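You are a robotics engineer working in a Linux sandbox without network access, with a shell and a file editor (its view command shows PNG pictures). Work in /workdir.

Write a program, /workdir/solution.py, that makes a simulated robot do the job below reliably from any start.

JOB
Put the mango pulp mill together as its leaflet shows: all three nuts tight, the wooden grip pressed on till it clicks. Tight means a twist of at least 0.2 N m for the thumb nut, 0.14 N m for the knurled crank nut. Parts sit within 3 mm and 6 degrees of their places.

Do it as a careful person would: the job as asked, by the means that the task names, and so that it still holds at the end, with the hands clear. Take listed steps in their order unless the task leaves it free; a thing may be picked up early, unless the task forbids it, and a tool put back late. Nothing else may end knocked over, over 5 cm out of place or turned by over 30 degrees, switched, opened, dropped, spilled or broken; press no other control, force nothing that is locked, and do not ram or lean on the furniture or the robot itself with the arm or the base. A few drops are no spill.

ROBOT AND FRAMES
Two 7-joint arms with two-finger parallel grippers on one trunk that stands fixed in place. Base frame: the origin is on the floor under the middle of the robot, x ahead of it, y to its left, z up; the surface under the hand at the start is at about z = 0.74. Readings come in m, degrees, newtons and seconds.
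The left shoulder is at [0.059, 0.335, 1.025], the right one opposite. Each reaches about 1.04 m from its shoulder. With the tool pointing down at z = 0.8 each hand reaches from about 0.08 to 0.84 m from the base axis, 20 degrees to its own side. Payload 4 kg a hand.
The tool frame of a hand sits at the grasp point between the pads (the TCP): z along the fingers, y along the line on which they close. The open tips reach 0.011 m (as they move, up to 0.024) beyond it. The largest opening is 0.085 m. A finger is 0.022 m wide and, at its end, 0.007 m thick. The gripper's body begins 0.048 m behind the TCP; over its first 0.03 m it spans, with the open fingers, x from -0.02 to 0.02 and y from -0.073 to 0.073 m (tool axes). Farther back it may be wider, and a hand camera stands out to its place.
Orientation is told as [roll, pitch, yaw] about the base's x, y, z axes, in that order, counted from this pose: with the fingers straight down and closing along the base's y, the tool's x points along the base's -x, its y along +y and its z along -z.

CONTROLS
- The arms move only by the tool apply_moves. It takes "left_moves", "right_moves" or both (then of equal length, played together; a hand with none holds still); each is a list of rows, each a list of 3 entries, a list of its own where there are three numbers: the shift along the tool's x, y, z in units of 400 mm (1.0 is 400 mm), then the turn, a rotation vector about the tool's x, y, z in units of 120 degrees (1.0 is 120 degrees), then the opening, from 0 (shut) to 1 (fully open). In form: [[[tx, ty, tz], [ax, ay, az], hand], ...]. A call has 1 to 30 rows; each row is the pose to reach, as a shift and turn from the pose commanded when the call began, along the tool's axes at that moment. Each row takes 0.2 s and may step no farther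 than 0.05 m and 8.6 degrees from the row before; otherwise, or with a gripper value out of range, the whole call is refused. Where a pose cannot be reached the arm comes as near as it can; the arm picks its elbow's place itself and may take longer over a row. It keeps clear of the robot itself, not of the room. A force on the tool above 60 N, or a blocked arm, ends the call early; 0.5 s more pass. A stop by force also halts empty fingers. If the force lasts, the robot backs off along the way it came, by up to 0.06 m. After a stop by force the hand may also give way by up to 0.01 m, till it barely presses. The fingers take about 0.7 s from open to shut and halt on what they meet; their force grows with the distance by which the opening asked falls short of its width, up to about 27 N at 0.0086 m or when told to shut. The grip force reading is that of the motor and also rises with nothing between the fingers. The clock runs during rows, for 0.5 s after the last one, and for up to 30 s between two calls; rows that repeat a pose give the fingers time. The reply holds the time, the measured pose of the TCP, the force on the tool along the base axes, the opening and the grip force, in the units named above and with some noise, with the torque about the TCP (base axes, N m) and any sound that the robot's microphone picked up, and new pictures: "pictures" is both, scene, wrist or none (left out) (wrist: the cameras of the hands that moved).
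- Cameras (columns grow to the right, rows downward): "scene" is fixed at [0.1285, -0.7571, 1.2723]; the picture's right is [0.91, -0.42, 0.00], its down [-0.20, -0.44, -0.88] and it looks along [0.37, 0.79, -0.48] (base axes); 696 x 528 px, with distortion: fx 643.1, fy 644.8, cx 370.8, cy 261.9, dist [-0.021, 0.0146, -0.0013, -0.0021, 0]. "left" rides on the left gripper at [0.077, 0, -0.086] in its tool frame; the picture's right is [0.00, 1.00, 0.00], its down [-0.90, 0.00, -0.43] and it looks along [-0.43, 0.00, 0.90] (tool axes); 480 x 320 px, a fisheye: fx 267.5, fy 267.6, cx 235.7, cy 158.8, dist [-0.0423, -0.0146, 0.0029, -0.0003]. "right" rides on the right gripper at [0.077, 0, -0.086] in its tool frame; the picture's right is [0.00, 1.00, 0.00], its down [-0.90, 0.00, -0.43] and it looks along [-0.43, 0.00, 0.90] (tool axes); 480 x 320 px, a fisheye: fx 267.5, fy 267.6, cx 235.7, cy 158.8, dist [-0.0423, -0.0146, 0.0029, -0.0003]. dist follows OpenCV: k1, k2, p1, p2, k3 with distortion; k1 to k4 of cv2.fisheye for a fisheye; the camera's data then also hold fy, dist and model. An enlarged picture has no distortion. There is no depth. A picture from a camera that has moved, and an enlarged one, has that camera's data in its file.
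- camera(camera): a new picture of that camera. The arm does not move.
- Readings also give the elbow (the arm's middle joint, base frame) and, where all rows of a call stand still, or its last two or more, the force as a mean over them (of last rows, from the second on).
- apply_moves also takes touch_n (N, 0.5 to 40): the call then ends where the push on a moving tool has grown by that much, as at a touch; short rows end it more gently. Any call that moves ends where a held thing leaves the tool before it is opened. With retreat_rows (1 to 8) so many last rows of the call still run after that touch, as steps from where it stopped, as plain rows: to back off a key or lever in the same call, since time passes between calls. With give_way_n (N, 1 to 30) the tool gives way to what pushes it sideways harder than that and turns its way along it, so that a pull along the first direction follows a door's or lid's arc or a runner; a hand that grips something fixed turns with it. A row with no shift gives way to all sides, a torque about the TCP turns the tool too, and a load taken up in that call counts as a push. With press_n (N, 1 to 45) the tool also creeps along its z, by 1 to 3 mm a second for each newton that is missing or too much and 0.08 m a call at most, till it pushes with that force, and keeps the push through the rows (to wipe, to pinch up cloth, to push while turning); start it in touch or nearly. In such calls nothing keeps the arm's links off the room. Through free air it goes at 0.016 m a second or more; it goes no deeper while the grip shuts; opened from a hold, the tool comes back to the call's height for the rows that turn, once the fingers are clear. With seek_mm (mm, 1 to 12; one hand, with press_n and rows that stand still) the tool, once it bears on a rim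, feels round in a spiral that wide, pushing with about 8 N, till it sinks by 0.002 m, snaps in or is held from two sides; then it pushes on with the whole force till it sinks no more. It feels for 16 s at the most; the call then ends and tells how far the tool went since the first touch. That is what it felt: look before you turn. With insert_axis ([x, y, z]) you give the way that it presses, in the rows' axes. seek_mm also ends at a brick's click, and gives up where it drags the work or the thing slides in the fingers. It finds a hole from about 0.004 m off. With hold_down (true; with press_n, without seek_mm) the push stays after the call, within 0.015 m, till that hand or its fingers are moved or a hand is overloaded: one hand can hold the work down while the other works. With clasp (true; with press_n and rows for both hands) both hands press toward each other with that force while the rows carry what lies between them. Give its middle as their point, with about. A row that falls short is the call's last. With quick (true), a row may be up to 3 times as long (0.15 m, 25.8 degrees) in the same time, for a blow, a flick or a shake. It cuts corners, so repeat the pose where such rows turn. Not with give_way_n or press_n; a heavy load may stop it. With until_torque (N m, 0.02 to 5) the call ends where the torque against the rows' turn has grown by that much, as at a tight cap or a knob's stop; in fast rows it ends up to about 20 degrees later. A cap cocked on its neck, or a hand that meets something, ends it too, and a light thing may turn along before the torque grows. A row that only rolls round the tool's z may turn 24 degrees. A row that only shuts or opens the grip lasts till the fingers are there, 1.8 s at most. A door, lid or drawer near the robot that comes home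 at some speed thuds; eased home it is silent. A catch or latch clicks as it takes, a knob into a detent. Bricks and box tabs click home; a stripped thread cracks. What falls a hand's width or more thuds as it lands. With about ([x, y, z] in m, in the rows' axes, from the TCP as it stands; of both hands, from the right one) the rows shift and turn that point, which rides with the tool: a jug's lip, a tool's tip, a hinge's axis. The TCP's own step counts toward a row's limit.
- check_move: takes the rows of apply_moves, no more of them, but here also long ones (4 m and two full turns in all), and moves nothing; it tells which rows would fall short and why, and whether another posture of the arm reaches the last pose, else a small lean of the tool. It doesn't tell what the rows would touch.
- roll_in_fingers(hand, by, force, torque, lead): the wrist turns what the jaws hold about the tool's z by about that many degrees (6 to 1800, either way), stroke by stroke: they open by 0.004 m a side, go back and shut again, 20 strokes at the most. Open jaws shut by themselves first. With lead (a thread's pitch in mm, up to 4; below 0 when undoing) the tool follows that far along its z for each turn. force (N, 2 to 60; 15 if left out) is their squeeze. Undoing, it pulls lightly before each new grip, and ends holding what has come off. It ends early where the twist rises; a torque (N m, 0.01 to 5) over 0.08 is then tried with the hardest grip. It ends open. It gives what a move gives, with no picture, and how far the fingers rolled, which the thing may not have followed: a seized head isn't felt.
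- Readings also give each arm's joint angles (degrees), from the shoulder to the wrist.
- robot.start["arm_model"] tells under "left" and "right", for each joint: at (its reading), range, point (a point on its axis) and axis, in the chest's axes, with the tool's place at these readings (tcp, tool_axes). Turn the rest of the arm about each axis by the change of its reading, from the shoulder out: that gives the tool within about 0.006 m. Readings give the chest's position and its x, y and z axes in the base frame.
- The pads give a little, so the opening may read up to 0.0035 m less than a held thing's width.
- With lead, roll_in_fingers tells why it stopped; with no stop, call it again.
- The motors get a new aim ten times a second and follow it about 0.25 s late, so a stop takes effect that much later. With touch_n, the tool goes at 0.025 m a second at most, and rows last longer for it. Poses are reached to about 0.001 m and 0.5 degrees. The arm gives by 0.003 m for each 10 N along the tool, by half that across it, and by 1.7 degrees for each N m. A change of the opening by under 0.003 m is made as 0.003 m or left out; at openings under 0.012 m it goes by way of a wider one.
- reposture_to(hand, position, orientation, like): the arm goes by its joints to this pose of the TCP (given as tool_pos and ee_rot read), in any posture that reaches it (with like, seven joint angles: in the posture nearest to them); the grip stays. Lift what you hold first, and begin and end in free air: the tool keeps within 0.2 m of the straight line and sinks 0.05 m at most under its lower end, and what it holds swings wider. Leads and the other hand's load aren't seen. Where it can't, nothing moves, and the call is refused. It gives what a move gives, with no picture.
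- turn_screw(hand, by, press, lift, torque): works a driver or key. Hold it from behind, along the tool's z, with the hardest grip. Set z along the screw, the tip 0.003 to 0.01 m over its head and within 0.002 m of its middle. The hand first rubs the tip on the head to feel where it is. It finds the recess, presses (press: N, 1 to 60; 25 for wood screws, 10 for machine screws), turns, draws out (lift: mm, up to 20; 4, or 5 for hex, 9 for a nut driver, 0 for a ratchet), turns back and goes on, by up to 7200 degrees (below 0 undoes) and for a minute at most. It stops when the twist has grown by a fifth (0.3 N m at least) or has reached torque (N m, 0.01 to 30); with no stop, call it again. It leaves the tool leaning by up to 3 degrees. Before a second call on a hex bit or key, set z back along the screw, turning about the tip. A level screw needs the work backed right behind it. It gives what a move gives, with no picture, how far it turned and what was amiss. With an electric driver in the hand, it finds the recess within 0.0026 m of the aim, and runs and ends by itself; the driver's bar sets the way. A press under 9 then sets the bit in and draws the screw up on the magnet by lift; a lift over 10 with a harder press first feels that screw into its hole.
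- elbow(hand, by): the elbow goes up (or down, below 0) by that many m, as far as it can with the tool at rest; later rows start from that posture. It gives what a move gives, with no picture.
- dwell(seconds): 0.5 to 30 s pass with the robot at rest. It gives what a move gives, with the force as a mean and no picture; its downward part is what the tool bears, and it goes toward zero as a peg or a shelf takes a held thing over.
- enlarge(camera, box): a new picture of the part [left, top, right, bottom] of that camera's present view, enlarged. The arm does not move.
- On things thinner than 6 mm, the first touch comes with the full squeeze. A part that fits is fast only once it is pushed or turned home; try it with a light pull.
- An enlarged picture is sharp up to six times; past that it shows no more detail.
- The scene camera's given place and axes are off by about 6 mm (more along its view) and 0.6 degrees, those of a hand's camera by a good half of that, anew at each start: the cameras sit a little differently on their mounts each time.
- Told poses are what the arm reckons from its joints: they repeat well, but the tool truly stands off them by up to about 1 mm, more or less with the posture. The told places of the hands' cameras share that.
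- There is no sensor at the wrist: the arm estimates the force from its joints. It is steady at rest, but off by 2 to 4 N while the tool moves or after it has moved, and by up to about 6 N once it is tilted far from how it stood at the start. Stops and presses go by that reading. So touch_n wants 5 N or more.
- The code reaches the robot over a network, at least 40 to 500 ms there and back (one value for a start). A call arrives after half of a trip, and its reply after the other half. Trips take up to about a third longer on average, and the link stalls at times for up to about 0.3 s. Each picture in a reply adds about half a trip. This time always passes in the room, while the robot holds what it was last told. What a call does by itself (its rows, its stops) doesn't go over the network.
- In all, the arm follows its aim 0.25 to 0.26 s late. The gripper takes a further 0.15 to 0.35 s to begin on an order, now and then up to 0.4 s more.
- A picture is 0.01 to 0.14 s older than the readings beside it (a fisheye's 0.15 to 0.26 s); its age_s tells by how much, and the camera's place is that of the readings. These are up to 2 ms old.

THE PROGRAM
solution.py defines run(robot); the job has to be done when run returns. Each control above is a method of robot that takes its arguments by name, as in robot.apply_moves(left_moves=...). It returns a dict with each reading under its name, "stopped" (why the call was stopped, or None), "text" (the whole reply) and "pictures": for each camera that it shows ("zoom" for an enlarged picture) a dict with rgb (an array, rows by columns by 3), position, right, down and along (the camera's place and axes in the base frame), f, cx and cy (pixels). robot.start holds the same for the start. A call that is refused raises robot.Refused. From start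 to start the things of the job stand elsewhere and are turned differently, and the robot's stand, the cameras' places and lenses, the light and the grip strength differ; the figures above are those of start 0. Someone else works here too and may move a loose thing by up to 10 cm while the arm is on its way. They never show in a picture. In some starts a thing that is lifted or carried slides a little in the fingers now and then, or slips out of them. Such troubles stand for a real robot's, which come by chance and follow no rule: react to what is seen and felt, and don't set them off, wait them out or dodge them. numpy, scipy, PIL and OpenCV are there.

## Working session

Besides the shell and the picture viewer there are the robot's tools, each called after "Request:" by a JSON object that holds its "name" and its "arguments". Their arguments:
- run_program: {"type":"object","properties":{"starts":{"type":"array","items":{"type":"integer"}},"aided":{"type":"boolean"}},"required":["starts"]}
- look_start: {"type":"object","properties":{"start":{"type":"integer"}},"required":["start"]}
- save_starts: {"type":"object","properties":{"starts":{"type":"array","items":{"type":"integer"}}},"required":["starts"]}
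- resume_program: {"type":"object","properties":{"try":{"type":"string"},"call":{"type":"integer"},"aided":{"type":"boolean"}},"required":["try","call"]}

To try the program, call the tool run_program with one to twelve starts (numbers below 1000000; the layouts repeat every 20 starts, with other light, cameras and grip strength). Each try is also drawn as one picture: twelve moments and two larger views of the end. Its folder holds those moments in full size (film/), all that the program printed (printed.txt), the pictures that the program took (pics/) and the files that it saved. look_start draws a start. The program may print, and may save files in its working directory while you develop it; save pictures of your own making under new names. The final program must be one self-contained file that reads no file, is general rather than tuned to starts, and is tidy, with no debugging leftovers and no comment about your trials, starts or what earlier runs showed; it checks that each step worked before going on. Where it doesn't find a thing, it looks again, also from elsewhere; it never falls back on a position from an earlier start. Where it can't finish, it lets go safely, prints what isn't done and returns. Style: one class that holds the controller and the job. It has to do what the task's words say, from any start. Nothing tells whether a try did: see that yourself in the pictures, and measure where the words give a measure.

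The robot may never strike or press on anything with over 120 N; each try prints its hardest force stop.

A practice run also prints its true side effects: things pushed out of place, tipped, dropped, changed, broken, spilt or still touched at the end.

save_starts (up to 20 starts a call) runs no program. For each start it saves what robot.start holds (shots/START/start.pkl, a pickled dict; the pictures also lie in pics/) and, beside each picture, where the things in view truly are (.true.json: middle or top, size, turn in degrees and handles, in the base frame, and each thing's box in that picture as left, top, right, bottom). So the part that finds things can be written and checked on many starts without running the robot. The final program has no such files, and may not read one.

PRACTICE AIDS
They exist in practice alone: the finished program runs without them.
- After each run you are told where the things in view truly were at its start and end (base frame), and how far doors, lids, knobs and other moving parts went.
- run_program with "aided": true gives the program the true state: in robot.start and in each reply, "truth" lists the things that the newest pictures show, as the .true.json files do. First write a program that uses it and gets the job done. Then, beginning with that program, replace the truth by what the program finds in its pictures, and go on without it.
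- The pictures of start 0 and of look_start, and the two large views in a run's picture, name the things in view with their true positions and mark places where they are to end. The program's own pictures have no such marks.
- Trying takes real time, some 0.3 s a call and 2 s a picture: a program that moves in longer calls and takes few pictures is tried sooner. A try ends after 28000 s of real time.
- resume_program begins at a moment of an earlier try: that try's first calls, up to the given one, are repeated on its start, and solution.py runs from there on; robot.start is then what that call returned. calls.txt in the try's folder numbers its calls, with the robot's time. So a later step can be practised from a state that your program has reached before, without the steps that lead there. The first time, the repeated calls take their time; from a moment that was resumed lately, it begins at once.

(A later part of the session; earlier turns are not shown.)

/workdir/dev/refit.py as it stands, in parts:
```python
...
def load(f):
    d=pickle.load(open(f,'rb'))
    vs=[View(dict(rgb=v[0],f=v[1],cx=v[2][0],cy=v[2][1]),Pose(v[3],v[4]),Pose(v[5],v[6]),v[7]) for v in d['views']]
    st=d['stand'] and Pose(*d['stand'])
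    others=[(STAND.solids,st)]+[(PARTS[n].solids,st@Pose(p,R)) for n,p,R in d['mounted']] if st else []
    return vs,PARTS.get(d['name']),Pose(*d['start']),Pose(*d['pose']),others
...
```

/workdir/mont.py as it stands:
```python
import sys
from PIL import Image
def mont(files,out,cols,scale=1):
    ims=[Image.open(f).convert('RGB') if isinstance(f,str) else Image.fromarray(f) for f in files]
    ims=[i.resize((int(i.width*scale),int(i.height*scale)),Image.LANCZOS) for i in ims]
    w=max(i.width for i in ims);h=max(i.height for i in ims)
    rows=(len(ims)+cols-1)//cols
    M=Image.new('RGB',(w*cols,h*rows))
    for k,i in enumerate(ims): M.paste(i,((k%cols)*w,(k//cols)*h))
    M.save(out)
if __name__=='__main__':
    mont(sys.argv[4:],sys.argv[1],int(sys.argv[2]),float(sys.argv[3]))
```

```bash
cd /workdir; cut -c1-220 runs/008_start0/log.txt | grep -v TRUE | head -120; echo; cut -c1-220 runs/012_start0/log.txt | grep -v tray | head -90
```

```text
  #113 t182 l apply  (401.7 350.5 1089.7 | -0.1 0.0 9.8) F [-1.0, 0.4, 0.5] Mz 0.13 w 85.1 j7 174
  #114 t184 l apply  (399.9 290.0 1089.9 | -0.1 0.0 9.9) F [-1.0, 0.6, 0.2] Mz 0.06 w 85.1 j7 164
  #116 t186 r apply  (399.6 -290.3 1089.9 | -0.0 -0.2 -9.9) F [-3.7, 1.1, -0.1] Mz 0.15 w 85.1 j7 146
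  #118 t188 r apply  (400.0 -289.6 1089.9 | 0.2 0.3 -9.9) F [-0.6, 0.5, 0.4] Mz 0.14 w 85.1 j7 146
  FIT1 sleeve (510.8 -180.6 743.4 | 0.0 0.0 0.0) d [0.16, 0.23, -0.55] sup 0.97 n 144
  #121 t190 r apply  (511.7 -181.1 999.8 | -0.5 -0.3 -30.2) F [-1.0, 0.2, 0.6] Mz 0.08 w 42.5 j7 107
  #122 t193 r apply  (510.9 -179.4 811.1 | 0.4 0.0 -29.8) F [-0.6, -1.5, -2.6] Mz -0.01 w 42.5 j7 98
  FIT2 sleeve (511.4 -181.6 743.6 | 0.0 0.0 0.0) d [-0.11, 0.07, 0.1] sup 0.93 n 141
  #124 t195 r apply  (510.9 -181.6 796.2 | -0.1 0.0 -30.3) F [-1.3, 0.2, -1.2] Mz 0.04 w 42.5 j7 96
  #125 t197 r apply {'touch_n': 10} (511.3 -181.7 777.7 | -0.1 -0.0 -29.8) F [-0.4, -0.3, 0.8] Mz 0.12 w 42.5 j7 96
  #126 t198 r apply  (511.4 -181.8 778.0 | -0.1 -0.1 -29.8) F [-0.3, -0.4, 1.0] Mz 0.12 w 22.0 j7 96
HELD sleeve (0.1 0.2 34.4 | -0.1 0.0 -29.8)
  #127 t200 r apply  (511.9 -181.5 816.7 | -0.0 0.3 -30.2) F [-2.2, -2.2, -0.6] Mz -0.06 w 22.0 j7 98
  FIT3 sleeve (511.6 -181.2 782.8 | 0.4 0.2 -0.4) d [-0.09, -0.08, 0.5] sup 0.94 n 94
INHAND (0.2 0.1 33.9 | -0.2 -0.1 -29.8)
  #129 t203 r apply  (511.4 -182.3 1009.4 | -0.0 0.3 -30.2) F [-1.6, 0.5, -0.1] Mz -0.07 w 22.0 j7 108
  #130 t205 r apply  (505.4 -12.2 1008.0 | 0.1 0.0 -50.0) F [-1.3, -0.5, -1.0] Mz 0.11 w 22.0 j7 76
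  #131 t207 r apply  (505.4 -13.2 988.8 | -0.5 -0.2 -49.9) F [-1.6, -1.7, 0.4] Mz 0.14 w 22.0 j7 75
  FIT4 stand (506.4 -12.4 740.2 | 0.0 0.0 -7.2) d [0.17, 0.53, 0.55] sup 0.79 n 307
  FIT5 sleeve (505.2 -13.3 954.9 | -0.3 -0.0 -20.1) d [0.0, 0.02, 0.03] sup 0.96 n 93
INHAND (0.2 0.1 33.9 | -0.3 -0.1 -29.8)
GOAL (506.5 -12.5 914.5 | -0.3 -0.0 -50.0)
  #134 t210 r apply  (506.2 -12.3 976.7 | -0.1 0.0 -49.9) F [-1.1, -1.3, -1.2] Mz 0.07 w 22.0 j7 74
  #135 t215 r apply {'touch_n': 7} (506.2 -12.3 952.8 | -0.1 0.0 -49.9) F [-1.7, -1.8, -0.1] Mz 0.04 w 22.0 j7 74
  #136 t220 r apply {'touch_n': 7} (506.5 -12.7 929.0 | 0.0 0.0 -49.9) F [-2.0, -0.9, -0.5] Mz 0.12 w 22.0 j7 73
  #137 t223 r apply {'touch_n': 7} (507.0 -12.8 914.9 | -0.6 0.2 -49.9) F [-1.2, -2.3, 3.6] Mz 0.1 w 22.0 j7 73
END [0.45, -0.32, 0.42]
  #138 t224 r apply  (506.1 -12.4 912.0 | -0.6 0.2 -50.4) F [0.3, -0.9, -1.6] Mz 0.12 w 31.7 j7 72
  #139 t227 r apply  (506.6 -11.9 992.1 | -0.6 0.2 -50.4) F [-1.3, -1.8, 0.5] Mz -0.01 w 31.7 j7 75
  FIT6 sleeve (506.7 -12.3 881.0 | 0.3 -0.1 -7.2) d [-0.21, 0.2, 0.47] sup 0.88 n 119
SEAT sleeve (0.3 0.2 140.9 | 0.3 -0.1 -0.0)
STATE 140 sleeve
  #141 t229 r apply  (506.2 -12.4 1090.3 | -0.5 0.3 -50.4) F [-1.9, -1.1, -0.2] Mz 0.07 w 31.7 j7 79
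  #142 t232 r apply  (400.9 -290.0 1091.0 | -0.1 -0.2 -9.7) F [-0.9, -0.8, 1.0] Mz 0.1 w 31.7 j7 150
  FIT7 bridge (582.9 -268.3 767.7 | 0.0 0.0 88.1) d [0.28, 0.24, -0.25] sup 0.95 n 216
  #145 t249 r apply  (513.1 -276.6 1034.7 | -0.1 -0.2 -169.9) F [0.1, -0.4, 0.2] Mz 0.08 w 47.5 j7 -6
  #146 t253 r apply  (582.4 -267.9 1000.2 | 0.3 0.0 90.2) F [0.7, -1.7, -0.2] Mz 0.2 w 47.5 j7 -98
  #147 t255 r apply  (584.2 -269.5 820.1 | -0.1 0.3 90.4) F [-1.7, -0.5, 0.2] Mz 0.08 w 47.5 j7 -98
  FIT8 bridge (582.6 -268.9 767.9 | 0.0 0.0 88.1) d [-0.29, -0.1, 0.17] sup 0.97 n 186
  #149 t258 r apply  (582.7 -269.0 805.5 | -0.4 -0.1 89.8) F [-1.1, 0.1, -0.6] Mz 0.08 w 47.5 j7 -99
  #150 t259 r apply  (582.7 -268.7 804.7 | 0.3 0.1 89.8) F [-1.0, -0.3, -0.8] Mz 0.04 w 47.5 j7 -99
  #151 t260 r apply {'touch_n': 10} (582.8 -268.4 792.6 | 0.1 -0.4 90.3) F [-1.8, 0.2, -0.8] Mz -0.02 w 47.5 j7 -98
  #152 t261 r apply  (582.4 -269.2 792.7 | -0.1 0.3 89.8) F [-0.9, -0.1, -3.0] Mz 0.01 w 47.5 j7 -99
  #153 t263 r apply  (582.4 -269.2 792.7 | -0.2 0.3 89.8) F [-0.7, 0.2, -2.6] Mz 0.01 w 27.9 j7 -99
HELD bridge (-0.4 -0.1 24.8 | -0.2 -0.3 1.7)
  #154 t265 r apply  (582.5 -268.6 832.1 | 0.2 0.1 89.8) F [-3.0, -1.4, -2.7] Mz 0.06 w 27.9 j7 -99
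  FIT9 bridge (582.5 -268.5 807.6 | 0.5 -0.2 90.2) d [-0.08, -0.33, 0.32] sup 0.95 n 161
INHAND (-0.1 -0.0 24.5 | -0.3 -0.3 -0.4)
  #156 t267 r apply  (581.7 -269.5 1000.0 | 0.2 0.1 89.8) F [-1.5, -0.3, -1.3] Mz -0.07 w 27.9 j7 -98
  #157 t273 r apply  (536.2 -112.7 999.7 | 0.2 0.4 -110.3) F [-0.9, -1.8, -1.8] Mz 0.02 w 27.9 j7 27
  #158 t276 r apply  (506.5 -12.6 999.2 | -0.0 0.5 -7.9) F [0.0, 0.3, -1.1] Mz 0.07 w 27.9 j7 110
  #159 t278 r apply  (505.9 -12.5 975.4 | -0.2 0.1 -7.3) F [1.0, 0.0, -1.1] Mz 0.12 w 27.9 j7 109
  FIT10 stand (506.3 -12.3 741.6 | 0.0 0.0 -7.1) d [-0.04, 0.06, 1.41] sup 0.73 n 120
  FIT11 bridge (505.9 -12.6 950.9 | 0.3 -0.1 -6.9) d [-0.01, 0.04, -0.01] sup 0.96 n 160
INHAND (-0.1 -0.0 24.5 | -0.5 -0.2 -0.4)
GOAL (506.4 -12.1 931.0 | -0.5 0.2 -7.4)
  #162 t282 r apply  (505.8 -12.0 953.0 | -0.7 0.2 -7.3) F [-1.1, 1.9, 0.2] Mz 0.03 w 27.9 j7 108
  #163 t283 r apply  (507.0 -12.4 952.6 | -0.7 0.2 -7.3) F [-1.0, 1.1, -1.1] Mz 0.01 w 27.9 j7 108
  #164 t284 r apply  (507.0 -12.4 952.6 | -0.7 0.2 -7.3) F [-1.0, 1.2, -1.0] Mz 0.0 w 27.9 j7 108
  #165 t285 r apply  (505.9 -11.5 953.1 | -0.2 0.1 -7.7) F [-1.8, 0.4, -2.7] Mz 0.06 w 27.9 j7 107
  #166 t286 r apply  (506.1 -11.8 953.4 | -0.7 0.3 -7.7) F [-0.3, -0.2, -0.8] Mz 0.05 w 27.9 j7 107
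  #167 t291 r apply {'touch_n': 7} (506.6 -12.2 930.0 | -0.6 0.5 -7.3) F [-0.3, -0.2, -1.0] Mz 0.04 w 27.9 j7 107
  #168 t292 r apply {'touch_n': 7} (506.3 -12.3 929.6 | -0.2 0.2 -7.3) F [-0.7, 1.0, 1.0] Mz 0.09 w 27.9 j7 107
END [-0.09, -0.2, -1.43]
  #170 t294 r apply  (506.4 -12.4 928.3 | -0.4 0.2 -7.3) F [-0.4, -1.9, -1.4] Mz 0.06 w 37.6 j7 107
  #171 t296 r apply  (506.4 -12.3 998.6 | -0.4 0.2 -7.3) F [-0.7, -1.8, -0.3] Mz -0.04 w 37.6 j7 110
  FIT12 bridge (506.4 -12.3 905.1 | 0.4 0.1 -7.0) d [-0.48, 0.06, -1.47] sup 0.90 n 146
SEAT bridge (0.0 0.0 163.5 | 0.4 0.1 0.1)
STATE 172 bridge
  #173 t298 r apply  (506.3 -12.5 1089.9 | -0.3 0.2 -7.3) F [-1.6, -0.1, -1.6] Mz 0.1 w 37.6 j7 115
  #174 t302 r apply  (399.9 -290.1 1089.8 | -0.1 -0.1 -9.7) F [-0.1, -1.7, 0.3] Mz -0.04 w 37.6 j7 134
  FIT13 thumb nut (391.1 -181.5 743.3 | 0.0 0.0 0.0) d [0.0, 0.02, -0.71] sup 0.77 n 100
  #177 t304 r apply  (391.0 -180.8 1000.0 | -0.1 -0.2 -30.3) F [-1.2, -0.5, 0.4] Mz -0.02 w 46.9 j7 98
  #178 t307 r apply  (391.0 -180.9 806.4 | -0.0 0.3 -30.2) F [-1.6, -0.4, 0.0] Mz 0.07 w 46.9 j7 79
  FIT14 thumb nut (391.3 -182.5 743.7 | 0.0 0.0 0.0) d [-0.11, 0.1, 0.46] sup 0.89 n 97
  #180 t309 r apply  (391.6 -182.3 790.9 | -0.0 -0.2 -29.7) F [-2.2, -0.7, -1.2] Mz -0.01 w 46.9 j7 76
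  #181 t310 r apply {'touch_n': 10} (390.3 -182.6 771.0 | -0.1 0.4 -30.3) F [-1.7, -1.0, -2.3] Mz 0.09 w 46.9 j7 74
  #182 t312 r apply  (391.4 -182.0 771.1 | 0.0 -0.2 -29.8) F [-1.4, -0.3, -1.0] Mz 0.05 w 46.9 j7 74
  #183 t313 r apply  (391.4 -182.0 771.1 | 0.0 -0.1 -29.8) F [-1.4, -0.3, -1.0] Mz 0.04 w 46.9 j7 74
  #184 t314 r apply  (391.2 -183.0 771.1 | -0.0 -0.2 -30.3) F [-0.3, -1.0, -1.1] Mz 0.09 w 46.9 j7 73
  #185 t315 r apply  (391.5 -182.5 771.2 | 0.3 0.3 -29.9) F [-0.6, -0.5, -1.2] Mz -0.01 w 46.9 j7 74
  #186 t317 r apply  (391.4 -182.5 771.2 | -0.2 0.3 -29.9) F [-0.1, 0.7, 0.6] Mz 0.06 w 46.9 j7 74
  #187 t318 r apply  (391.7 -182.5 772.3 | -0.1 -0.1 -29.9) F [-1.2, -0.8, 3.1] Mz -0.04 w 26.8 j7 74
HELD thumb nut (0.4 -0.1 28.6 | -0.1 0.0 -29.9)
  #188 t320 r apply  (390.9 -182.3 810.7 | -0.1 -0.1 -29.9) F [-0.7, -0.8, -0.1] Mz 0.02 w 26.8 j7 79
  FIT15 thumb nut (390.5 -182.1 782.3 | -0.1 0.2 -0.0) d [-0.03, 0.15, 0.16] sup 0.94 n 66
INHAND (0.5 0.0 28.4 | -0.0 0.2 -29.9)
  #190 t323 r apply  (391.3 -183.7 1005.1 | -0.1 0.0 -29.9) F [-2.4, -0.7, -1.3] Mz -0.14 w 26.8 j7 99
  #191 t325 r apply  (427.4 -2.2 1004.6 | 0.4 0.0 -60.2) F [1.1, -0.2, -1.8] Mz 0.02 w 26.8 j7 56
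  #192 t327 r apply  (427.7 -3.0 969.1 | -0.1 -0.3 -60.3) F [-1.0, -1.5, -1.4] Mz 0.08 w 26.8 j7 54
  FIT16 stand (506.1 -11.3 742.0 | 0.0 0.0 -7.0) d [-0.33, 0.22, 0.39] sup 0.81 n 299
  FIT17 thumb nut (427.5 -2.6 940.8 | -0.2 -0.2 -30.4) d [-0.03, 0.08, 0.13] sup 0.95 n 66
INHAND (0.6 0.0 28.3 | 0.0 -0.0 -29.9)
GOAL (427.0 -2.1 954.2 | -0.0 0.0 -60.0)
  #195 t330 r apply  (427.1 -1.8 958.9 | 0.0 0.1 -59.7) F [-0.5, -1.6, -1.1] Mz -0.04 w 26.8 j7 54
  #196 t332 r apply {'touch_n': 7} (427.3 -3.1 947.5 | -0.1 0.1 -60.2) F [-1.9, -1.2, -3.6] Mz 0.05 w 26.8 j7 53
END [0.32, -1.03, -6.71]
STATE 196 nut_on
  #198 t356 r roll_ {'by': 360, 'lead': 1.0, 'torque': 0.25} (426.9 -2.7 947.3 | 0.0 -0.2 119.9) F [0.1, 0.2, -0.5] Mz 0.01 w 39.2 j7 -92 fingers rolled: 360.0 strokes: 3

  #213 t531 r apply  (426.5 -3.2 1090.3 | 0.2 -1.0 118.4) F [-1.8, -0.2, -0.8] Mz -0.02 w 39.2 j7 -96
  #214 t536 r apply  (408.8 -199.8 1090.4 | 0.0 -0.2 -82.6) F [-0.2, 0.4, -0.5] Mz -0.08 w 39.2 j7 77
  #215 t540 r apply  (400.2 -290.0 1089.7 | -0.0 -0.1 -9.6) F [-1.4, -1.3, -0.4] Mz -0.04 w 39.2 j7 164
  FIT19 thumb nut (388.9 -251.2 743.4 | 0.0 0.0 0.0) d [-0.05, 0.2, -0.59] sup 0.85 n 102
  #218 t542 r apply  (388.5 -251.2 999.7 | -0.3 0.2 -30.3) F [-1.5, -1.7, 1.2] Mz 0.04 w 46.4 j7 136
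  #219 t544 r apply  (389.8 -250.9 805.8 | 0.1 -0.1 -29.7) F [-2.7, -0.5, 0.4] Mz 0.05 w 46.4 j7 136
  FIT20 thumb nut (388.7 -252.1 743.6 | 0.0 0.0 0.0) d [-0.22, 0.09, 0.22] sup 0.91 n 97
  #221 t547 r apply  (389.5 -252.9 791.7 | 0.1 -0.1 -30.2) F [-1.0, -0.9, -0.5] Mz 0.03 w 46.4 j7 138
  #222 t548 r apply  (388.8 -252.2 790.8 | 0.1 -0.1 -30.2) F [0.5, -1.9, 0.4] Mz 0.17 w 46.4 j7 137
  #223 t549 r apply {'touch_n': 10} (388.3 -252.1 771.5 | 0.0 0.0 -29.7) F [-1.4, 0.5, 0.7] Mz 0.08 w 46.4 j7 137
  #224 t551 r apply  (388.3 -252.1 771.6 | 0.0 0.0 -29.7) F [-1.1, 0.3, 1.1] Mz 0.07 w 26.8 j7 137
HELD thumb nut (-0.3 0.1 28.0 | 0.0 0.0 -29.7)
  #225 t553 r apply  (389.0 -252.1 811.0 | 0.0 0.1 -30.1) F [-0.9, -1.0, 0.0] Mz 0.01 w 26.8 j7 136
  FIT21 thumb nut (389.1 -252.2 783.5 | -0.1 0.4 -0.4) d [-0.2, -0.1, 0.46] sup 0.84 n 67
INHAND (-0.2 -0.0 27.5 | 0.2 0.3 -29.7)
  #227 t556 r apply  (388.8 -251.2 1002.7 | 0.0 0.1 -30.1) F [-0.9, -2.0, -1.9] Mz 0.12 w 26.8 j7 136
  #228 t558 r apply  (585.2 -20.5 1000.4 | 0.2 -0.3 -59.8) F [-1.3, -0.4, -2.4] Mz -0.01 w 26.8 j7 91
  #229 t560 r apply  (585.0 -21.2 972.6 | 0.3 -0.3 -60.2) F [-2.3, -0.1, -0.3] Mz 0.08 w 26.8 j7 90
  FIT22 stand (505.7 -12.7 740.0 | 0.0 0.0 -6.8) d [-0.19, 0.36, -0.0] sup 0.74 n 221
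  FIT23 thumb nut (585.2 -21.5 945.0 | -0.3 -0.2 -30.5) d [-0.08, -0.02, -0.05] sup 0.91 n 66
INHAND (-0.2 -0.1 27.6 | 0.4 0.2 -29.7)
GOAL (585.0 -22.0 946.8 | 0.5 0.0 -60.0)
  #232 t563 r apply  (585.5 -21.6 955.2 | 0.5 0.4 -60.3) F [-1.7, -1.3, -0.6] Mz 0.06 w 26.8 j7 90
  #233 t564 r apply  (585.2 -22.6 955.3 | 0.8 0.0 -59.7) F [0.3, -1.4, -1.4] Mz 0.07 w 26.8 j7 91
  #234 t565 r apply  (585.4 -22.4 954.5 | 0.3 -0.3 -59.7) F [-1.3, 0.6, -1.8] Mz 0.06 w 26.8 j7 91
  #235 t566 r apply  (584.3 -22.0 954.0 | -0.0 0.1 -60.2) F [-0.3, 1.3, -1.4] Mz -0.09 w 26.8 j7 90
  #236 t568 r apply  (585.5 -21.7 954.8 | 0.7 0.0 -60.2) F [-0.8, 0.0, -0.9] Mz 0.03 w 26.8 j7 91
  #237 t571 r apply {'touch_n': 7} (585.4 -22.6 947.2 | 0.8 -0.1 -59.8) F [0.3, 0.7, 0.3] Mz 0.09 w 26.8 j7 91 stopped in row 13 (right hand): TOUCH
END [0.44, -0.56, 0.44]
  #238 t636 r roll_ {'by': 1440, 'lead': 1.0, 'torque': 0.3} (585.5 -21.9 944.7 | -0.7 -0.9 30.2) F [-0.7, -0.3, -1.5] Mz 0.22 w 39.2 j7 -166 fingers rolled: 990.0 strokes: 6
  TRUE thumb nut [0.426, -0.002, 0.922] yaw -125.0 tilt 0 [0.913, 0.931]
  TRUE thumb nut [0.585, -0.022, 0.925] yaw -33.0 tilt 0 [0.916, 0.934]
  TRUE knurled crank nut [0.385, -0.332, 0.752] yaw -92.0 tilt 0 [0.744, 0.761]
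  #239 t709 r roll_ {'by': 1440, 'lead': 1.0, 'torque': 0.3} (584.9 -22.3 942.6 | -1.4 -0.8 39.4) F [-0.7, 0.9, 0.5] Mz 0.09 w 39.2 j7 -158 fingers rolled: 890.0 strokes: 6
  TRUE thumb nut [0.426, -0.002, 0.922] yaw -125.0 tilt 0 [0.913, 0.931]
  TRUE thumb nut [0.585, -0.022, 0.923] yaw 155.0 tilt 0 [0.914, 0.931]
  TRUE knurled crank nut [0.385, -0.332, 0.752] yaw -92.0 tilt 0 [0.744, 0.761]
  #240 t755 r roll_ {'by': 1440, 'lead': 1.0, 'torque': 0.3} (585.0 -21.9 942.0 | 0.5 1.1 165.9) F [-2.3, -0.3, -0.5] Mz -0.03 w 39.2 j7 -44 fingers rolled: 277.0 strokes: 5 stopped: the twist at the wrist rose to the to
  TRUE thumb nut [0.426, -0.002, 0.922] yaw -125.0 tilt 0 [0.913, 0.931]
  TRUE thumb nut [0.585, -0.022, 0.922] yaw -127.0 tilt 0 [0.913, 0.931]
  TRUE knurled crank nut [0.385, -0.332, 0.752] yaw -92.0 tilt 0 [0.744, 0.761]
  #241 t756 r apply  (585.0 -21.9 941.9 | 0.5 1.1 165.9) F [-2.3, -0.3, -0.5] Mz -0.03 w 39.2 j7 -44
  #242 t759 r apply  (584.5 -22.2 992.0 | 0.5 1.1 165.9) F [-0.9, 0.1, 0.8] Mz 0.05 w 39.2 j7 -44
  FIT24 thumb nut (584.3 -21.9 912.1 | 0.7 -0.8 -6.8) d [-0.26, 0.15, -0.86] sup 0.78 n 90
SEAT thumb nut (79.2 0.1 172.1 | 0.7 -0.8 -0.0)
  TRUE pulp mill stand [0.506, -0.012, 0.832] yaw -7.0 tilt 0 [0.74, 0.924]
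  TRUE thumb nut [0.426, -0.002, 0.922] yaw -125.0 tilt 0 [0.913, 0.931]
  TRUE thumb nut [0.585, -0.022, 0.922] yaw -127.0 tilt 0 [0.913, 0.931]
STATE 243 nut2
  #244 t761 r apply  (584.6 -22.2 1090.1 | 0.5 1.2 165.8) F [-0.7, -2.2, -0.4] Mz 0.06 w 39.2 j7 -44
  #245 t766 r apply  (426.3 -253.1 1090.4 | 0.3 0.0 -35.5) F [-0.7, -1.8, 0.0] Mz 0.13 w 39.2 j7 128
  #246 t768 r apply  (400.0 -290.0 1089.9 | 0.1 0.5 -10.1) F [-0.9, -1.3, 1.0] Mz 0.02 w 39.2 j7 161
  FIT25 crank (507.8 -255.5 744.6 | 0.0 0.0 -92.0) d [-0.43, 0.18, 0.61] sup 0.84 n 270
  #249 t786 r apply  (508.3 -257.5 999.8 | -0.2 -0.4 -90.0) F [0.1, -0.3, 0.2] Mz 0.09 w 42.5 j7 76
  #250 t788 r apply  (508.4 -257.0 819.7 | 0.5 0.2 -90.0) F [-0.6, -1.8, 1.3] Mz 0.14 w 42.5 j7 72
  FIT26 crank (508.0 -256.4 744.6 | 0.0 0.0 -92.0) d [-0.13, -0.18, 0.02] sup 0.98 n 236
  #252 t791 r apply  (508.3 -258.4 804.1 | -0.3 0.0 -89.9) F [-1.0, -0.5, 1.0] Mz 0.07 w 42.5 j7 72
  #253 t793 r apply {'touch_n': 10} (508.5 -258.8 770.9 | 0.1 -0.2 -90.0) F [-0.2, -2.4, -0.6] Mz 0.05 w 42.5 j7 71
  #254 t794 r apply  (507.3 -258.4 771.1 | 0.1 -0.2 -90.0) F [-0.4, -0.6, 0.5] Mz 0.03 w 42.5 j7 71
  #255 t795 r apply  (508.3 -258.3 770.8 | -0.2 0.5 -90.0) F [-2.1, -2.0, -0.2] Mz 0.05 w 42.5 j7 72
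  #256 t797 r apply  (508.4 -258.2 770.8 | 0.1 -0.2 -90.0) F [-1.0, -0.8, -1.0] Mz -0.03 w 42.5 j7 71
  #257 t798 r apply  (508.0 -259.1 771.1 | 0.1 -0.2 -90.0) F [-1.0, 0.7, -1.6] Mz -0.04 w 42.5 j7 71
  #258 t799 r apply  (507.2 -258.5 770.6 | -0.1 0.3 -90.0) F [-2.0, -3.0, 0.7] Mz 0.04 w 42.5 j7 71
  #259 t801 r apply  (507.3 -258.4 770.8 | -0.1 0.3 -90.0) F [-1.7, -3.0, 0.7] Mz 0.06 w 24.0 j7 71
HELD crank (1.9 0.8 26.2 | -0.1 -0.3 2.0)
  #260 t803 r apply  (508.4 -258.5 810.8 | -0.2 -0.2 -90.0) F [-0.8, -3.5, -0.5] Mz -0.05 w 24.0 j7 72
  FIT27 crank (508.4 -256.8 784.6 | -0.2 -0.3 -91.2) d [-0.74, -0.02, -0.05] sup 0.94 n 225
INHAND (1.8 0.0 26.2 | 0.0 -0.1 1.2)
STATE 261 crank_held
  #262 t805 r apply  (506.8 -258.4 1020.3 | 0.1 -0.1 -90.0) F [-1.4, 0.0, -0.6] Mz -0.01 w 24.0 j7 76
  #263 t810 r apply  (505.6 -11.0 1019.7 | 0.0 0.0 114.5) F [-1.3, -0.8, -1.7] Mz 0.04 w 24.0 j7 -95
  #264 t812 r apply  (505.4 -11.0 991.4 | 0.0 0.0 114.5) F [-0.6, -0.7, 0.8] Mz 0.05 w 24.0 j7 -94
  FIT28 stand (506.0 -11.7 740.0 | 0.0 0.0 -7.1) d [0.16, -0.46, -0.0] sup 0.72 n 196
  FIT29 paddle (505.8 -12.0 853.9 | -0.0 0.0 -66.9) d [-0.21, -0.33, -0.01] sup 0.78 n 283
  FIT30 paddle (505.8 -12.1 854.2 | -0.1 0.1 -66.9) d [-0.02, -0.08, 0.31] sup 0.78 n 447
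  FIT31 crank (506.1 -12.8 965.3 | 0.1 0.1 113.3) d [-0.01, -0.1, 0.11] sup 0.95 n 225
INHAND (1.9 0.1 26.1 | -0.1 0.1 1.2)
GOAL (505.2 -10.4 946.3 | -0.1 -0.1 114.3)
  #269 t817 r apply  (504.8 -11.0 969.7 | -0.1 0.0 114.0) F [-0.9, -1.7, -1.0] Mz 0.08 w 24.0 j7 -95
  #270 t818 r apply  (505.3 -9.9 970.7 | -0.1 0.1 114.5) F [-1.7, 1.6, -2.1] Mz 0.0 w 24.0 j7 -94
  #271 t820 r apply  (505.0 -10.7 969.7 | -0.3 -0.1 114.2) F [-0.7, -0.6, -0.6] Mz -0.06 w 24.0 j7 -94
STATE 271 crank_over
  #272 t824 r apply {'touch_n': 7} (504.9 -10.3 947.0 | -0.3 -0.1 114.2) F [0.0, -0.1, 1.3] Mz 0.14 w 24.0 j7 -94
  #273 t826 r apply {'touch_n': 7} (505.4 -10.2 947.0 | -0.3 -0.1 114.2) F [-0.7, -0.1, -0.4] Mz 0.03 w 24.0 j7 -94 stopped in row 5 (right hand): TOUCH
END [0.22, 0.21, 0.67]
  TRUE mill paddle [0.509, -0.02, 0.896] yaw -67.0 tilt 0 [0.853, 0.939]
  TRUE mill crank [0.496, 0.011, 0.935] yaw 113.0 tilt 0 [0.92, 0.95]
  TRUE knurled crank nut [0.385, -0.332, 0.752] yaw -92.0 tilt 0 [0.744, 0.761]
  TRUE crank grip [0.444, -0.349, 0.761] yaw -92.0 tilt 0 [0.744, 0.778]
STATE 274 crank_down
```

```bash
cd /workdir; python3 mont.py v/a.png 3 0.75 runs/002_start0/leaf[1-6].png; python3 -c "
from PIL import Image
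print([Image.open(f'runs/002_start0/leaf{i}.png').size for i in range(7)])"
```

```text
[(696, 524), (696, 524), (696, 524), (696, 524), (696, 524), (696, 524), (696, 524)]
```

View /workdir/v/a.png

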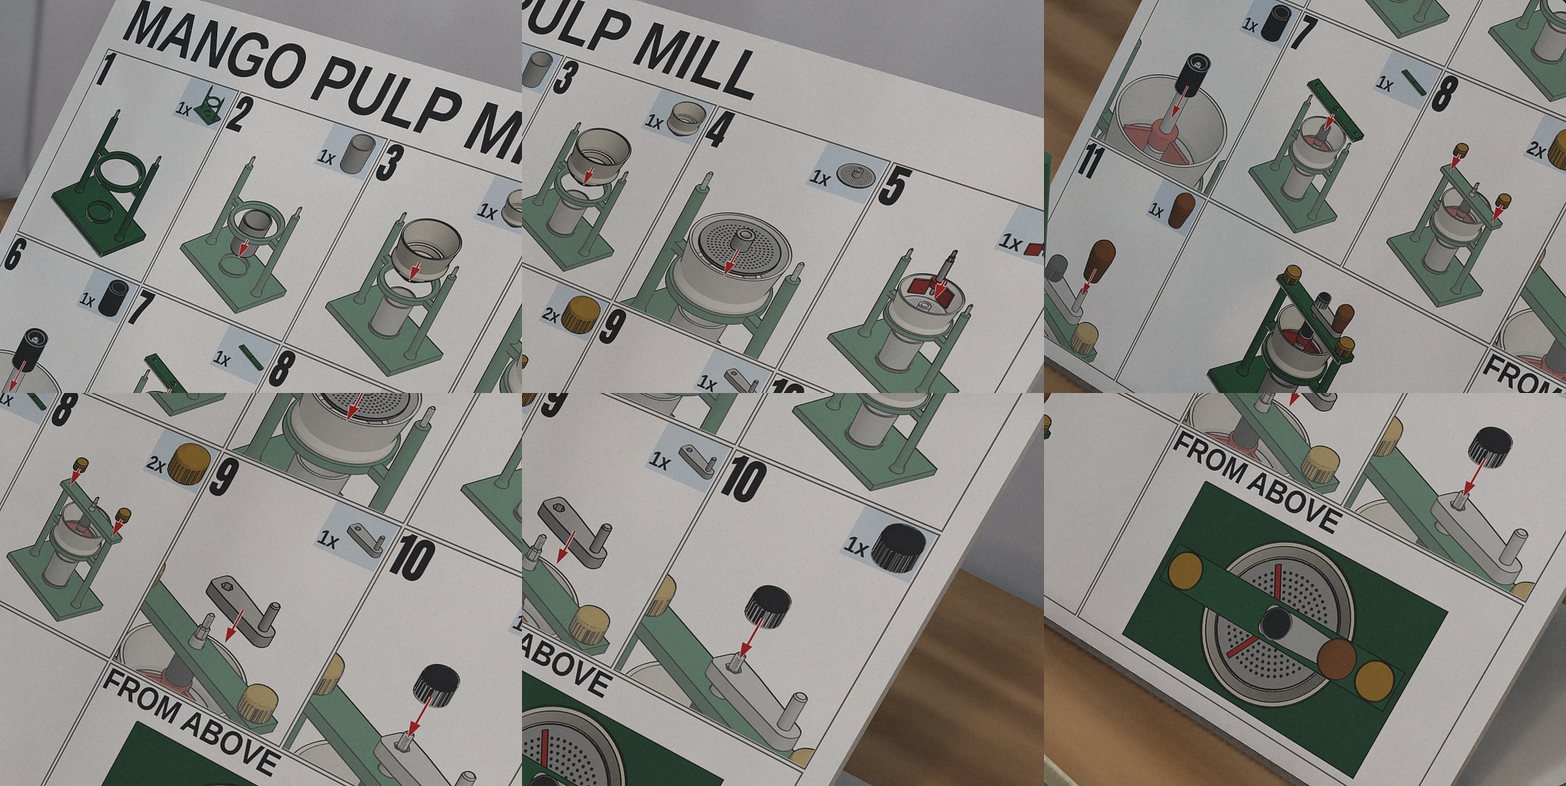

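```bash
cd /workdir; grep REL runs/015_start0/log.txt | cut -c1-200; cut -c1-220 runs/016_start0/log.txt | head -20; cut -c1-250 runs/009_start0/log.txt | grep -v tray | head -40; cat runs/009_start0/printed.txt | cut -c1-600 | head -30
```

```text
REL start crank 110.0 paddle -82.0 nut -172.0 crank-paddle 12.0 nut-paddle -90.0 Mz 0.01 LF [-1.8, 1.8, 2.7]
REL fork shut crank 111.0 paddle -80.0 nut -170.0 crank-paddle 11.0 nut-paddle -90.0 Mz 0.01 LF [-1.8, 1.9, 2.7]
REL gripped crank 111.0 paddle -81.0 nut -171.0 crank-paddle 12.0 nut-paddle -90.0 Mz 0.01 LF [-1.6, 1.7, 2.6]
REL ccw crank 112.0 paddle -79.0 nut -168.0 crank-paddle 11.0 nut-paddle -89.0 Mz -0.11 LF [-4.3, 1.0, 2.2]
REL ccw crank 112.0 paddle -79.0 nut -165.0 crank-paddle 11.0 nut-paddle -86.0 Mz -0.16 LF [-4.5, 1.5, 2.2]
REL ccw crank 112.0 paddle -79.0 nut -163.0 crank-paddle 11.0 nut-paddle -84.0 Mz -0.07 LF [-4.4, 1.0, 2.3]
REL ccw crank 112.0 paddle -79.0 nut -160.0 crank-paddle 11.0 nut-paddle -81.0 Mz -0.16 LF [-4.2, 1.0, 2.3]
REL ccw crank 112.0 paddle -79.0 nut -157.0 crank-paddle 11.0 nut-paddle -78.0 Mz -0.11 LF [-4.1, 0.9, 2.3]
REL cw crank 110.0 paddle -81.0 nut -159.0 crank-paddle 11.0 nut-paddle -78.0 Mz 0.18 LF [0.7, 2.2, 2.0]
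REL cw crank 109.0 paddle -82.0 nut -162.0 crank-paddle 11.0 nut-paddle -80.0 Mz 0.11 LF [0.9, 2.2, 1.9]
REL cw crank 109.0 paddle -82.0 nut -165.0 crank-paddle 11.0 nut-paddle -83.0 Mz 0.23 LF [1.6, 2.0, 1.9]
REL cw crank 109.0 paddle -82.0 nut -168.0 crank-paddle 11.0 nut-paddle -86.0 Mz 0.21 LF [1.6, 1.9, 2.0]
REL cw crank 109.0 paddle -82.0 nut -171.0 crank-paddle 11.0 nut-paddle -89.0 Mz 0.16 LF [1.7, 1.9, 2.0]
REL cw crank 109.0 paddle -82.0 nut -173.0 crank-paddle 11.0 nut-paddle -91.0 Mz 0.19 LF [1.8, 1.9, 1.9]
REL cw crank 109.0 paddle -83.0 nut -176.0 crank-paddle 12.0 nut-paddle -93.0 Mz 0.19 LF [2.1, 1.7, 2.0]
REL cw crank 109.0 paddle -83.0 nut -179.0 crank-paddle 12.0 nut-paddle -96.0 Mz 0.08 LF [2.2, 1.6, 2.0]
  #314 t1110 r roll_ {'by': 120, 'lead': 1.0, 'torque': 0.3} (503.4 -11.9 959.5 | -1.3 0.8 41.1) F [-0.9, -3.2, 1.1] Mz 0.1 w 33.2 j7 -161 fingers rolled: 120.0 strokes: 2
  #315 t1112 r dwell {'seconds': 0.6} (503.4 -11.9 959.5 | -1.3 0.8 41.1) F [-0.9, -3.2, 1.1] Mz 0.1 w 33.2 j7 -161
REL 0.3 crank 109.0 paddle -82.0 nut 156.0 crank-paddle 11.0 nut-paddle -122.0 Mz 0.1 LF [-1.5, 1.3, 2.1]
  #316 t1114 r apply  (503.9 -12.8 1070.6 | -1.3 0.7 41.1) F [-1.4, -1.9, -2.0] Mz 0.0 w 36.3 j7 -163
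  #317 t1115 l apply  (479.9 51.5 948.9 | -1.1 -75.2 -65.6) F [-1.4, 1.3, 2.1] Mz -0.04 w 7.9 j7 -8
  #318 t1116 r dwell {'seconds': 0.6} (503.7 -12.7 1070.1 | -1.3 0.8 41.1) F [-1.5, -1.9, -2.0] Mz -0.01 w 36.3 j7 -163
REL fork shut crank 111.0 paddle -80.0 nut 158.0 crank-paddle 11.0 nut-paddle -122.0 Mz -0.01 LF [-1.4, 1.3, 2.0]
  #319 t1119 r apply  (509.1 -48.2 1054.8 | -0.5 9.7 5.6) F [-1.0, -0.2, 1.6] Mz 0.09 w 14.3 j7 -175 right hand out of reach, approached as far as the arm can: row 8 (row 8: joint 6, 7 at its end (1 is at the shoulder); 
  #320 t1120 r apply  (507.9 -50.4 1051.0 | -0.5 9.8 4.2) F [-1.3, -1.5, -0.8] Mz 0.05 w 14.3 j7 -175 right hand out of reach, approached as far as the arm can: row 2 (row 2: joint 6, 7 at its end (1 is at the shoulder);
  #321 t1121 r apply  (507.4 -52.2 1047.8 | -0.5 9.7 2.9) F [-0.9, -2.1, 0.2] Mz -0.06 w 14.3 j7 -176 right hand out of reach, approached as far as the arm can: row 2 (row 2: joint 6, 7 at its end (1 is at the shoulder);
  #322 t1122 r apply  (505.6 -54.1 1044.2 | 0.0 9.9 1.7) F [-0.8, -1.0, -0.2] Mz 0.02 w 14.3 j7 -175 right hand out of reach, approached as far as the arm can: row 2 (row 2: joint 6, 7 at its end (1 is at the shoulder); 
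  #323 t1123 r apply  (505.1 -55.6 1040.6 | 0.0 9.9 0.4) F [-1.1, 0.0, -0.3] Mz 0.0 w 14.3 j7 -176 right hand out of reach, approached as far as the arm can: row 2 (row 2: joint 6, 7 at its end (1 is at the shoulder); sh
  #324 t1124 r apply  (503.9 -58.0 1037.6 | 0.6 10.0 -0.9) F [-0.8, 0.3, 0.6] Mz 0.09 w 14.3 j7 -175 right hand out of reach, approached as far as the arm can: row 2 (row 2: joint 6, 7 at its end (1 is at the shoulder); 
  #325 t1125 r apply  (503.5 -59.7 1033.2 | 0.6 9.9 -1.9) F [0.1, -1.1, 2.2] Mz 0.08 w 14.3 j7 -176 right hand out of reach, approached as far as the arm can: row 2 (row 2: joint 6, 7 at its end (1 is at the shoulder); s
  #326 t1126 r apply {'touch_n': 8} (501.9 -60.6 1029.9 | 0.9 10.5 -3.0) F [-2.0, -0.9, 0.2] Mz 0.06 w 14.3 j7 -176 right hand out of reach, approached as far as the arm can: row 2 (row 2: joint 6, 7 at its end (1 is at 
  #197 t334 l dwell {'seconds': 0.5} (399.8 290.0 1089.7 | -0.1 0.0 9.8) F [-0.8, 0.6, 1.0] Mz 0.13 w 85.1 j7 164
  #197 t334 r dwell {'seconds': 0.5} (427.3 -3.1 947.6 | -0.1 0.1 -60.2) F [-2.0, -1.9, -4.3] Mz 0.07 w 26.8 j7 53
  #198 t336 r apply {'touch_n': 7} (427.2 -3.1 947.5 | -0.0 0.1 -60.2) F [-2.0, -1.0, -1.8] Mz 0.09 w 26.8 j7 53 stopped in row 6 (right hand): the force on the tool changed by as much as was asked; the commanded pose now lies on the row's line, as f
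  #199 t337 l dwell {'seconds': 0.5} (399.8 290.0 1089.7 | -0.1 0.0 9.8) F [-0.8, 0.7, 1.0] Mz 0.13 w 85.1 j7 164
  #199 t337 r dwell {'seconds': 0.5} (427.2 -3.1 947.5 | -0.0 0.1 -60.2) F [-1.9, -0.8, -1.7] Mz 0.09 w 26.8 j7 53
  #200 t339 r apply {'touch_n': 7} (427.2 -3.1 947.5 | -0.0 0.1 -60.2) F [-1.8, -0.6, -1.5] Mz 0.07 w 26.8 j7 53 stopped in row 6 (right hand): the force on the tool changed by as much as was asked; the commanded pose now lies on the row's line, as f
  #201 t340 l dwell {'seconds': 0.5} (399.8 290.1 1089.7 | -0.1 0.0 9.8) F [-0.7, 0.6, 1.0] Mz 0.12 w 85.1 j7 164
  #201 t340 r dwell {'seconds': 0.5} (427.2 -3.2 947.5 | -0.0 0.1 -60.2) F [-1.9, -0.6, -1.9] Mz 0.1 w 26.8 j7 53
  #202 t342 r apply {'touch_n': 7} (427.2 -3.2 947.5 | -0.0 0.1 -60.2) F [-1.8, -0.5, -1.5] Mz 0.08 w 26.8 j7 53 stopped in row 6 (right hand): the force on the tool changed by as much as was asked; the commanded pose now lies on the row's line, as f
  #203 t343 l dwell {'seconds': 0.5} (399.8 290.1 1089.7 | -0.1 0.0 9.8) F [-0.7, 0.6, 1.1] Mz 0.12 w 85.1 j7 164
  #203 t343 r dwell {'seconds': 0.5} (427.2 -3.2 947.5 | -0.0 0.1 -60.2) F [-1.8, -0.6, -1.8] Mz 0.07 w 26.8 j7 53
  FIT18 thumb nut (427.0 -2.7 919.2 | 0.1 0.1 -30.3) d [0.06, -0.08, -0.03] sup 0.94 n 66
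INHAND (0.5 0.0 28.3 | -0.1 -0.0 -29.9)
  #205 t394 r roll_ {'by': 720, 'lead': 1.0, 'torque': 0.26} (426.5 -2.1 945.9 | 0.2 -0.5 120.2) F [-1.3, -1.5, -0.6] Mz -0.01 w 39.2 j7 -91 fingers rolled: 720.0 strokes: 5
  TRUE pulp mill stand [0.506, -0.012, 0.832] yaw -7.0 tilt 0 [0.74, 0.924]
  TRUE thumb nut [0.426, -0.002, 0.926] yaw -123.0 tilt 0 [0.917, 0.935]
  TRUE thumb nut [0.388, -0.252, 0.753] yaw -92.0 tilt 0 [0.744, 0.762]
  #207 t455 r roll_ {'by': 720, 'lead': 1.0, 'torque': 0.26} (426.8 -2.4 944.4 | -0.1 -0.6 119.7) F [-1.1, -2.0, -0.9] Mz -0.07 w 39.2 j7 -92 fingers rolled: 720.0 strokes: 6
  TRUE pulp mill stand [0.506, -0.012, 0.832] yaw -7.0 tilt 0 [0.74, 0.924]
  TRUE thumb nut [0.426, -0.002, 0.924] yaw -123.0 tilt 0 [0.915, 0.933]
  TRUE thumb nut [0.388, -0.252, 0.753] yaw -92.0 tilt 0 [0.744, 0.762]
  #209 t516 r roll_ {'by': 720, 'lead': 1.0, 'torque': 0.26} (426.9 -2.4 942.9 | 0.3 -0.9 119.7) F [-1.5, -0.5, 0.2] Mz 0.0 w 39.2 j7 -92 fingers rolled: 720.0 strokes: 6
  TRUE pulp mill stand [0.506, -0.012, 0.832] yaw -7.0 tilt 0 [0.74, 0.924]
  TRUE thumb nut [0.426, -0.002, 0.922] yaw -122.0 tilt 0 [0.913, 0.931]
  TRUE thumb nut [0.388, -0.252, 0.753] yaw -92.0 tilt 0 [0.744, 0.762]
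  #211 t528 r roll_ {'by': 720, 'lead': 1.0, 'torque': 0.26} (427.0 -2.4 942.9 | 0.3 -1.1 118.4) F [-0.1, -1.5, -1.1] Mz -0.12 w 39.2 j7 -93 fingers rolled: 2.0 strokes: 2 stopped: the twist at the wrist rose to the torque asked for
  TRUE pulp mill stand [0.506, -0.012, 0.832] yaw -7.0 tilt 0 [0.74, 0.924]
  TRUE thumb nut [0.426, -0.002, 0.922] yaw -125.0 tilt 0 [0.913, 0.931]
  TRUE thumb nut [0.388, -0.252, 0.753] yaw -92.0 tilt 0 [0.744, 0.762]
STATE 212 nut1
None | fingers rolled: 720.0
strokes: 5 ['stopped', 'text', 'clock', 'chest position', 'chest axes', 'fingers rolled', 'strokes', 'truth', 'pictures']
None | fingers rolled: 720.0
strokes: 6 ['stopped', 'text', 'clock', 'chest position', 'chest axes', 'fingers rolled', 'strokes', 'truth', 'pictures']
None | fingers rolled: 720.0
strokes: 6 ['stopped', 'text', 'clock', 'chest position', 'chest axes', 'fingers rolled', 'strokes', 'truth', 'pictures']
the twist at the wrist rose to the torque asked for | fingers rolled: 2.0
strokes: 2
stopped: the twist at the wrist rose to the torque asked for ['stopped', 'text', 'clock', 'chest position', 'chest axes', 'fingers rolled', 'strokes', 'truth', 'pictures']
```

```bash
cd /workdir; cat > /tmp/lay.py <<'E'
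import json,numpy as np,pickle
for s in range(20):
    T={}
    for c in('scene','left','right'):
        for t in json.load(open(f'shots/{s}/pics/000_{c}.true.json'))['things']:
            T[t['name']+('' if t['name']!='thumb nut' else '%.2f'%t['centre'][1])]=t
    st=T['pulp mill stand']; c=np.array(st['centre'][:2])*1e3; y=np.radians(st['yaw']); d=80*np.array([np.cos(y),np.sin(y)])
    L=np.array([59,335]);R=np.array([59,-335]); n=np.linalg.norm
    g=lambda k:tuple((np.array(T[k]['centre'][:2])*1e3).round().astype(int).tolist()) if k in T else None
    print(s,c.round(),st['yaw'],'L',round(n(c-L)),'Rpost',round(max(n(c+d-R),n(c-d-R))),'leaf',g('pulp mill leaflet'),T['pulp mill leaflet']['yaw'],'Lt',g('mill bowl tray'),'Rt',g('mill crank tray'),T['mill crank tray']['yaw'],'br',g('mill bridge'),'hop',g('mill hopper'))
st=pickle.load(open('shots/0/start.pkl','rb')); print(st['arm_model']['left']); print(st['text'][:1500])
print(T['mill crank tray'],T['mill bowl tray'],T['pulp mill leaflet'],T['pulp mill stand'])
E
python3 /tmp/lay.py
```

```text
0 [506. -12.] -7.0 L 566 Rpost 613 leaf (791, -51) -83.0 Lt (502, 319) Rt (482, -265) -92.0 br (582, -269) hop (572, 374)
1 [408.  47.] -21.0 L 452 Rpost 552 leaf (668, 103) -88.0 Lt (387, 368) Rt (397, -246) -87.0 br (497, -241) hop (456, 423)
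2 [575.  16.] 89.0 L 607 Rpost 673 leaf (847, -37) -82.0 Lt (530, 310) Rt (520, -281) -84.0 br (620, -271) hop (608, 353)
3 [598. -35.] 110.0 L 654 Rpost 634 leaf (847, -66) -79.0 Lt (532, 254) Rt (537, -309) -84.0 br (637, -299) hop (608, 300)
4 [509. -82.] -82.0 L 614 Rpost 550 leaf (790, -35) -84.0 Lt (495, 180) Rt (480, -366) -98.0 br (579, -380) hop (562, 239)
5 [430. -43.] -19.0 L 530 Rpost 520 leaf (792, 12) -96.0 Lt (495, 225) Rt (484, -347) -91.0 br (584, -348) hop (566, 279)Traceback (most recent call last):
  File "/tmp/lay.py", line 10, in <module>
    print(s,c.round(),st['yaw'],'L',round(n(c-L)),'Rpost',round(max(n(c+d-R),n(c-d-R))),'leaf',g('pulp mill leaflet'),T['pulp mill leaflet']['yaw'],'Lt',g('mill bowl tray'),'Rt',g('mill crank tray'),T['mill crank tray']['yaw'],'br',g('mill bridge'),'hop',g('mill hopper'))
                                                                                                                      ~^^^^^^^^^^^^^^^^^^^^^
KeyError: 'pulp mill leaflet'
```

```bash
cd /workdir; sed -i "s/T\['pulp mill leaflet'\]\['yaw'\]/T.get('pulp mill leaflet',{}).get('yaw')/; s/T\['mill crank tray'\]\['yaw'\]/T.get('mill crank tray',{}).get('yaw')/; s/print(st\['text'\]\[:1500\])/pass/" /tmp/lay.py; python3 /tmp/lay.py
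```

```text
0 [506. -12.] -7.0 L 566 Rpost 613 leaf (791, -51) -83.0 Lt (502, 319) Rt (482, -265) -92.0 br (582, -269) hop (572, 374)
1 [408.  47.] -21.0 L 452 Rpost 552 leaf (668, 103) -88.0 Lt (387, 368) Rt (397, -246) -87.0 br (497, -241) hop (456, 423)
2 [575.  16.] 89.0 L 607 Rpost 673 leaf (847, -37) -82.0 Lt (530, 310) Rt (520, -281) -84.0 br (620, -271) hop (608, 353)
3 [598. -35.] 110.0 L 654 Rpost 634 leaf (847, -66) -79.0 Lt (532, 254) Rt (537, -309) -84.0 br (637, -299) hop (608, 300)
4 [509. -82.] -82.0 L 614 Rpost 550 leaf (790, -35) -84.0 Lt (495, 180) Rt (480, -366) -98.0 br (579, -380) hop (562, 239)
5 [430. -43.] -19.0 L 530 Rpost 520 leaf (792, 12) -96.0 Lt (495, 225) Rt (484, -347) -91.0 br (584, -348) hop (566, 279)
6 [459.  -7.] -19.0 L 526 Rpost 563 leaf None None Lt (496, 276) Rt (470, -286) -93.0 br (570, -291) hop (565, 332)
7 [716. -39.] -78.0 L 756 Rpost 742 leaf None None Lt (635, 247) Rt (618, -314) -90.0 br (718, -314) hop (708, 298)
8 [420.  68.] 108.0 L 449 Rpost 585 leaf (809, 64) -96.0 Lt (495, 337) Rt (498, -209) -87.0 br (598, -204) hop (564, 394)
9 [550.  10.] 52.0 L 589 Rpost 677 leaf None None Lt (540, 302) Rt (540, -278) -83.0 br (639, -267) hop (612, 355)
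10 [370. -42.] -153.0 L 489 Rpost 505 leaf (690, 7) -97.0 Lt (396, 246) Rt (394, -287) -91.0 br (494, -289) hop (464, 304)
11 [364.   4.] -42.0 L 450 Rpost 463 leaf (756, 12) -96.0 Lt (448, 267) Rt (420, -261) -95.0 br (519, -270) hop (517, 323)
12 [454. -16.] 165.0 L 528 Rpost 559 leaf (750, -5) -77.0 Lt (433, 288) Rt (412, -270) -89.0 br (512, -269) hop (508, 336)
13 [428. -81.] -169.0 L 556 Rpost 522 leaf (694, -4) -87.0 Lt (386, 154) Rt (374, -318) -87.0 br (474, -313) hop (457, 208)
14 [421. -23.] 163.0 L 509 Rpost 525 leaf None None Lt (486, 225) Rt (463, -303) -89.0 br (563, -302) hop (558, 278)
15 [463. -56.] -166.0 L 562 Rpost 567 leaf (757, -52) -104.0 Lt (445, 242) Rt (434, -288) -90.0 br (534, -287) hop (518, 294)
16 [474. -40.] 37.0 L 559 Rpost 589 leaf (780, -118) -93.0 Lt (489, 247) Rt (487, -317) -96.0 br (587, -327) hop (557, 304)
17 [506. -39.] 4.0 L 583 Rpost 607 leaf (762, -58) -91.0 Lt (487, 250) Rt (485, -330) -99.0 br (583, -346) hop (561, 299)
18 [383.  25.] -95.0 L 448 Rpost 550 leaf (719, 0) -90.0 Lt (447, 279) Rt (433, -237) -95.0 br (532, -246) hop (518, 333)
19 [350.  24.] 169.0 L 426 Rpost 505 leaf (705, -6) -94.0 Lt (391, 276) Rt (380, -215) -98.0 br (479, -229) hop (456, 337)
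{'at': [-6.09, 28.15, -38.12, 79.89, 17.34, 77.84, 147.68], 'range': [[-175.0, 175.0], [-126.0, 126.0], [-175.0, 175.0], [2.0, 145.0], [-175.0, 175.0], [-117.0, 117.0], [-175.0, 175.0]], 'point': [[0.06, 0.33, -0.1284], [0.0594, 0.3353, 0.0], [0.1575, 0.3522, 0.1855], [0.2533, 0.3574, 0.3728], [0.4225, 0.243, 0.3308], [0.5099, 0.1874, 0.3085], [0.5098, 0.1873, 0.141]], 'axis': [[0.0, 0.0, -1.0], [-0.106, 0.9944, 0.0], [0.4692, 0.05, 0.8817], [0.4577, 0.84, -0.2912], [0.8258, -0.523, -0.2107], [0.5351, 0.8448, 0.0001], [0.0, 0.0001, -1.0]], 'slides': [False, False, False, False, False, False, False], 'tcp': [0.5097, 0.1873, -0.001], 'tool_axes': [[-1.0, 0.0006, 0.0], [0.0006, 1.0, 0.0001], [0.0, 0.0001, -1.0]]}
{'name': 'mill crank tray', 'centre': [0.38, -0.215, 0.754], 'size': [0.25, 0.29, 0.028], 'yaw': -98.0, 'tilt': 0, 'foot_top_z': [0.74, 0.768], 'box': [149, -69, 361, 123]} {'name': 'mill bowl tray', 'centre': [0.391, 0.276, 0.747], 'size': [0.25, 0.29, 0.014], 'yaw': -85.0, 'tilt': 0, 'foot_top_z': [0.74, 0.754], 'box': [390, -38, 517, 141]} {'name': 'pulp mill leaflet', 'centre': [0.705, -0.006, 0.873], 'size': [0.42, 0.193, 0.265], 'yaw': -94.0, 'tilt': 0, 'foot_top_z': [0.74, 1.005], 'box': [237, 151, 485, 352]} {'name': 'pulp mill stand', 'centre': [0.35, 0.024, 0.832], 'size': [0.2, 0.12, 0.184], 'yaw': 169.0, 'tilt': 0, 'foot_top_z': [0.74, 0.924], 'box': [306, -94, 503, 109]}
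```

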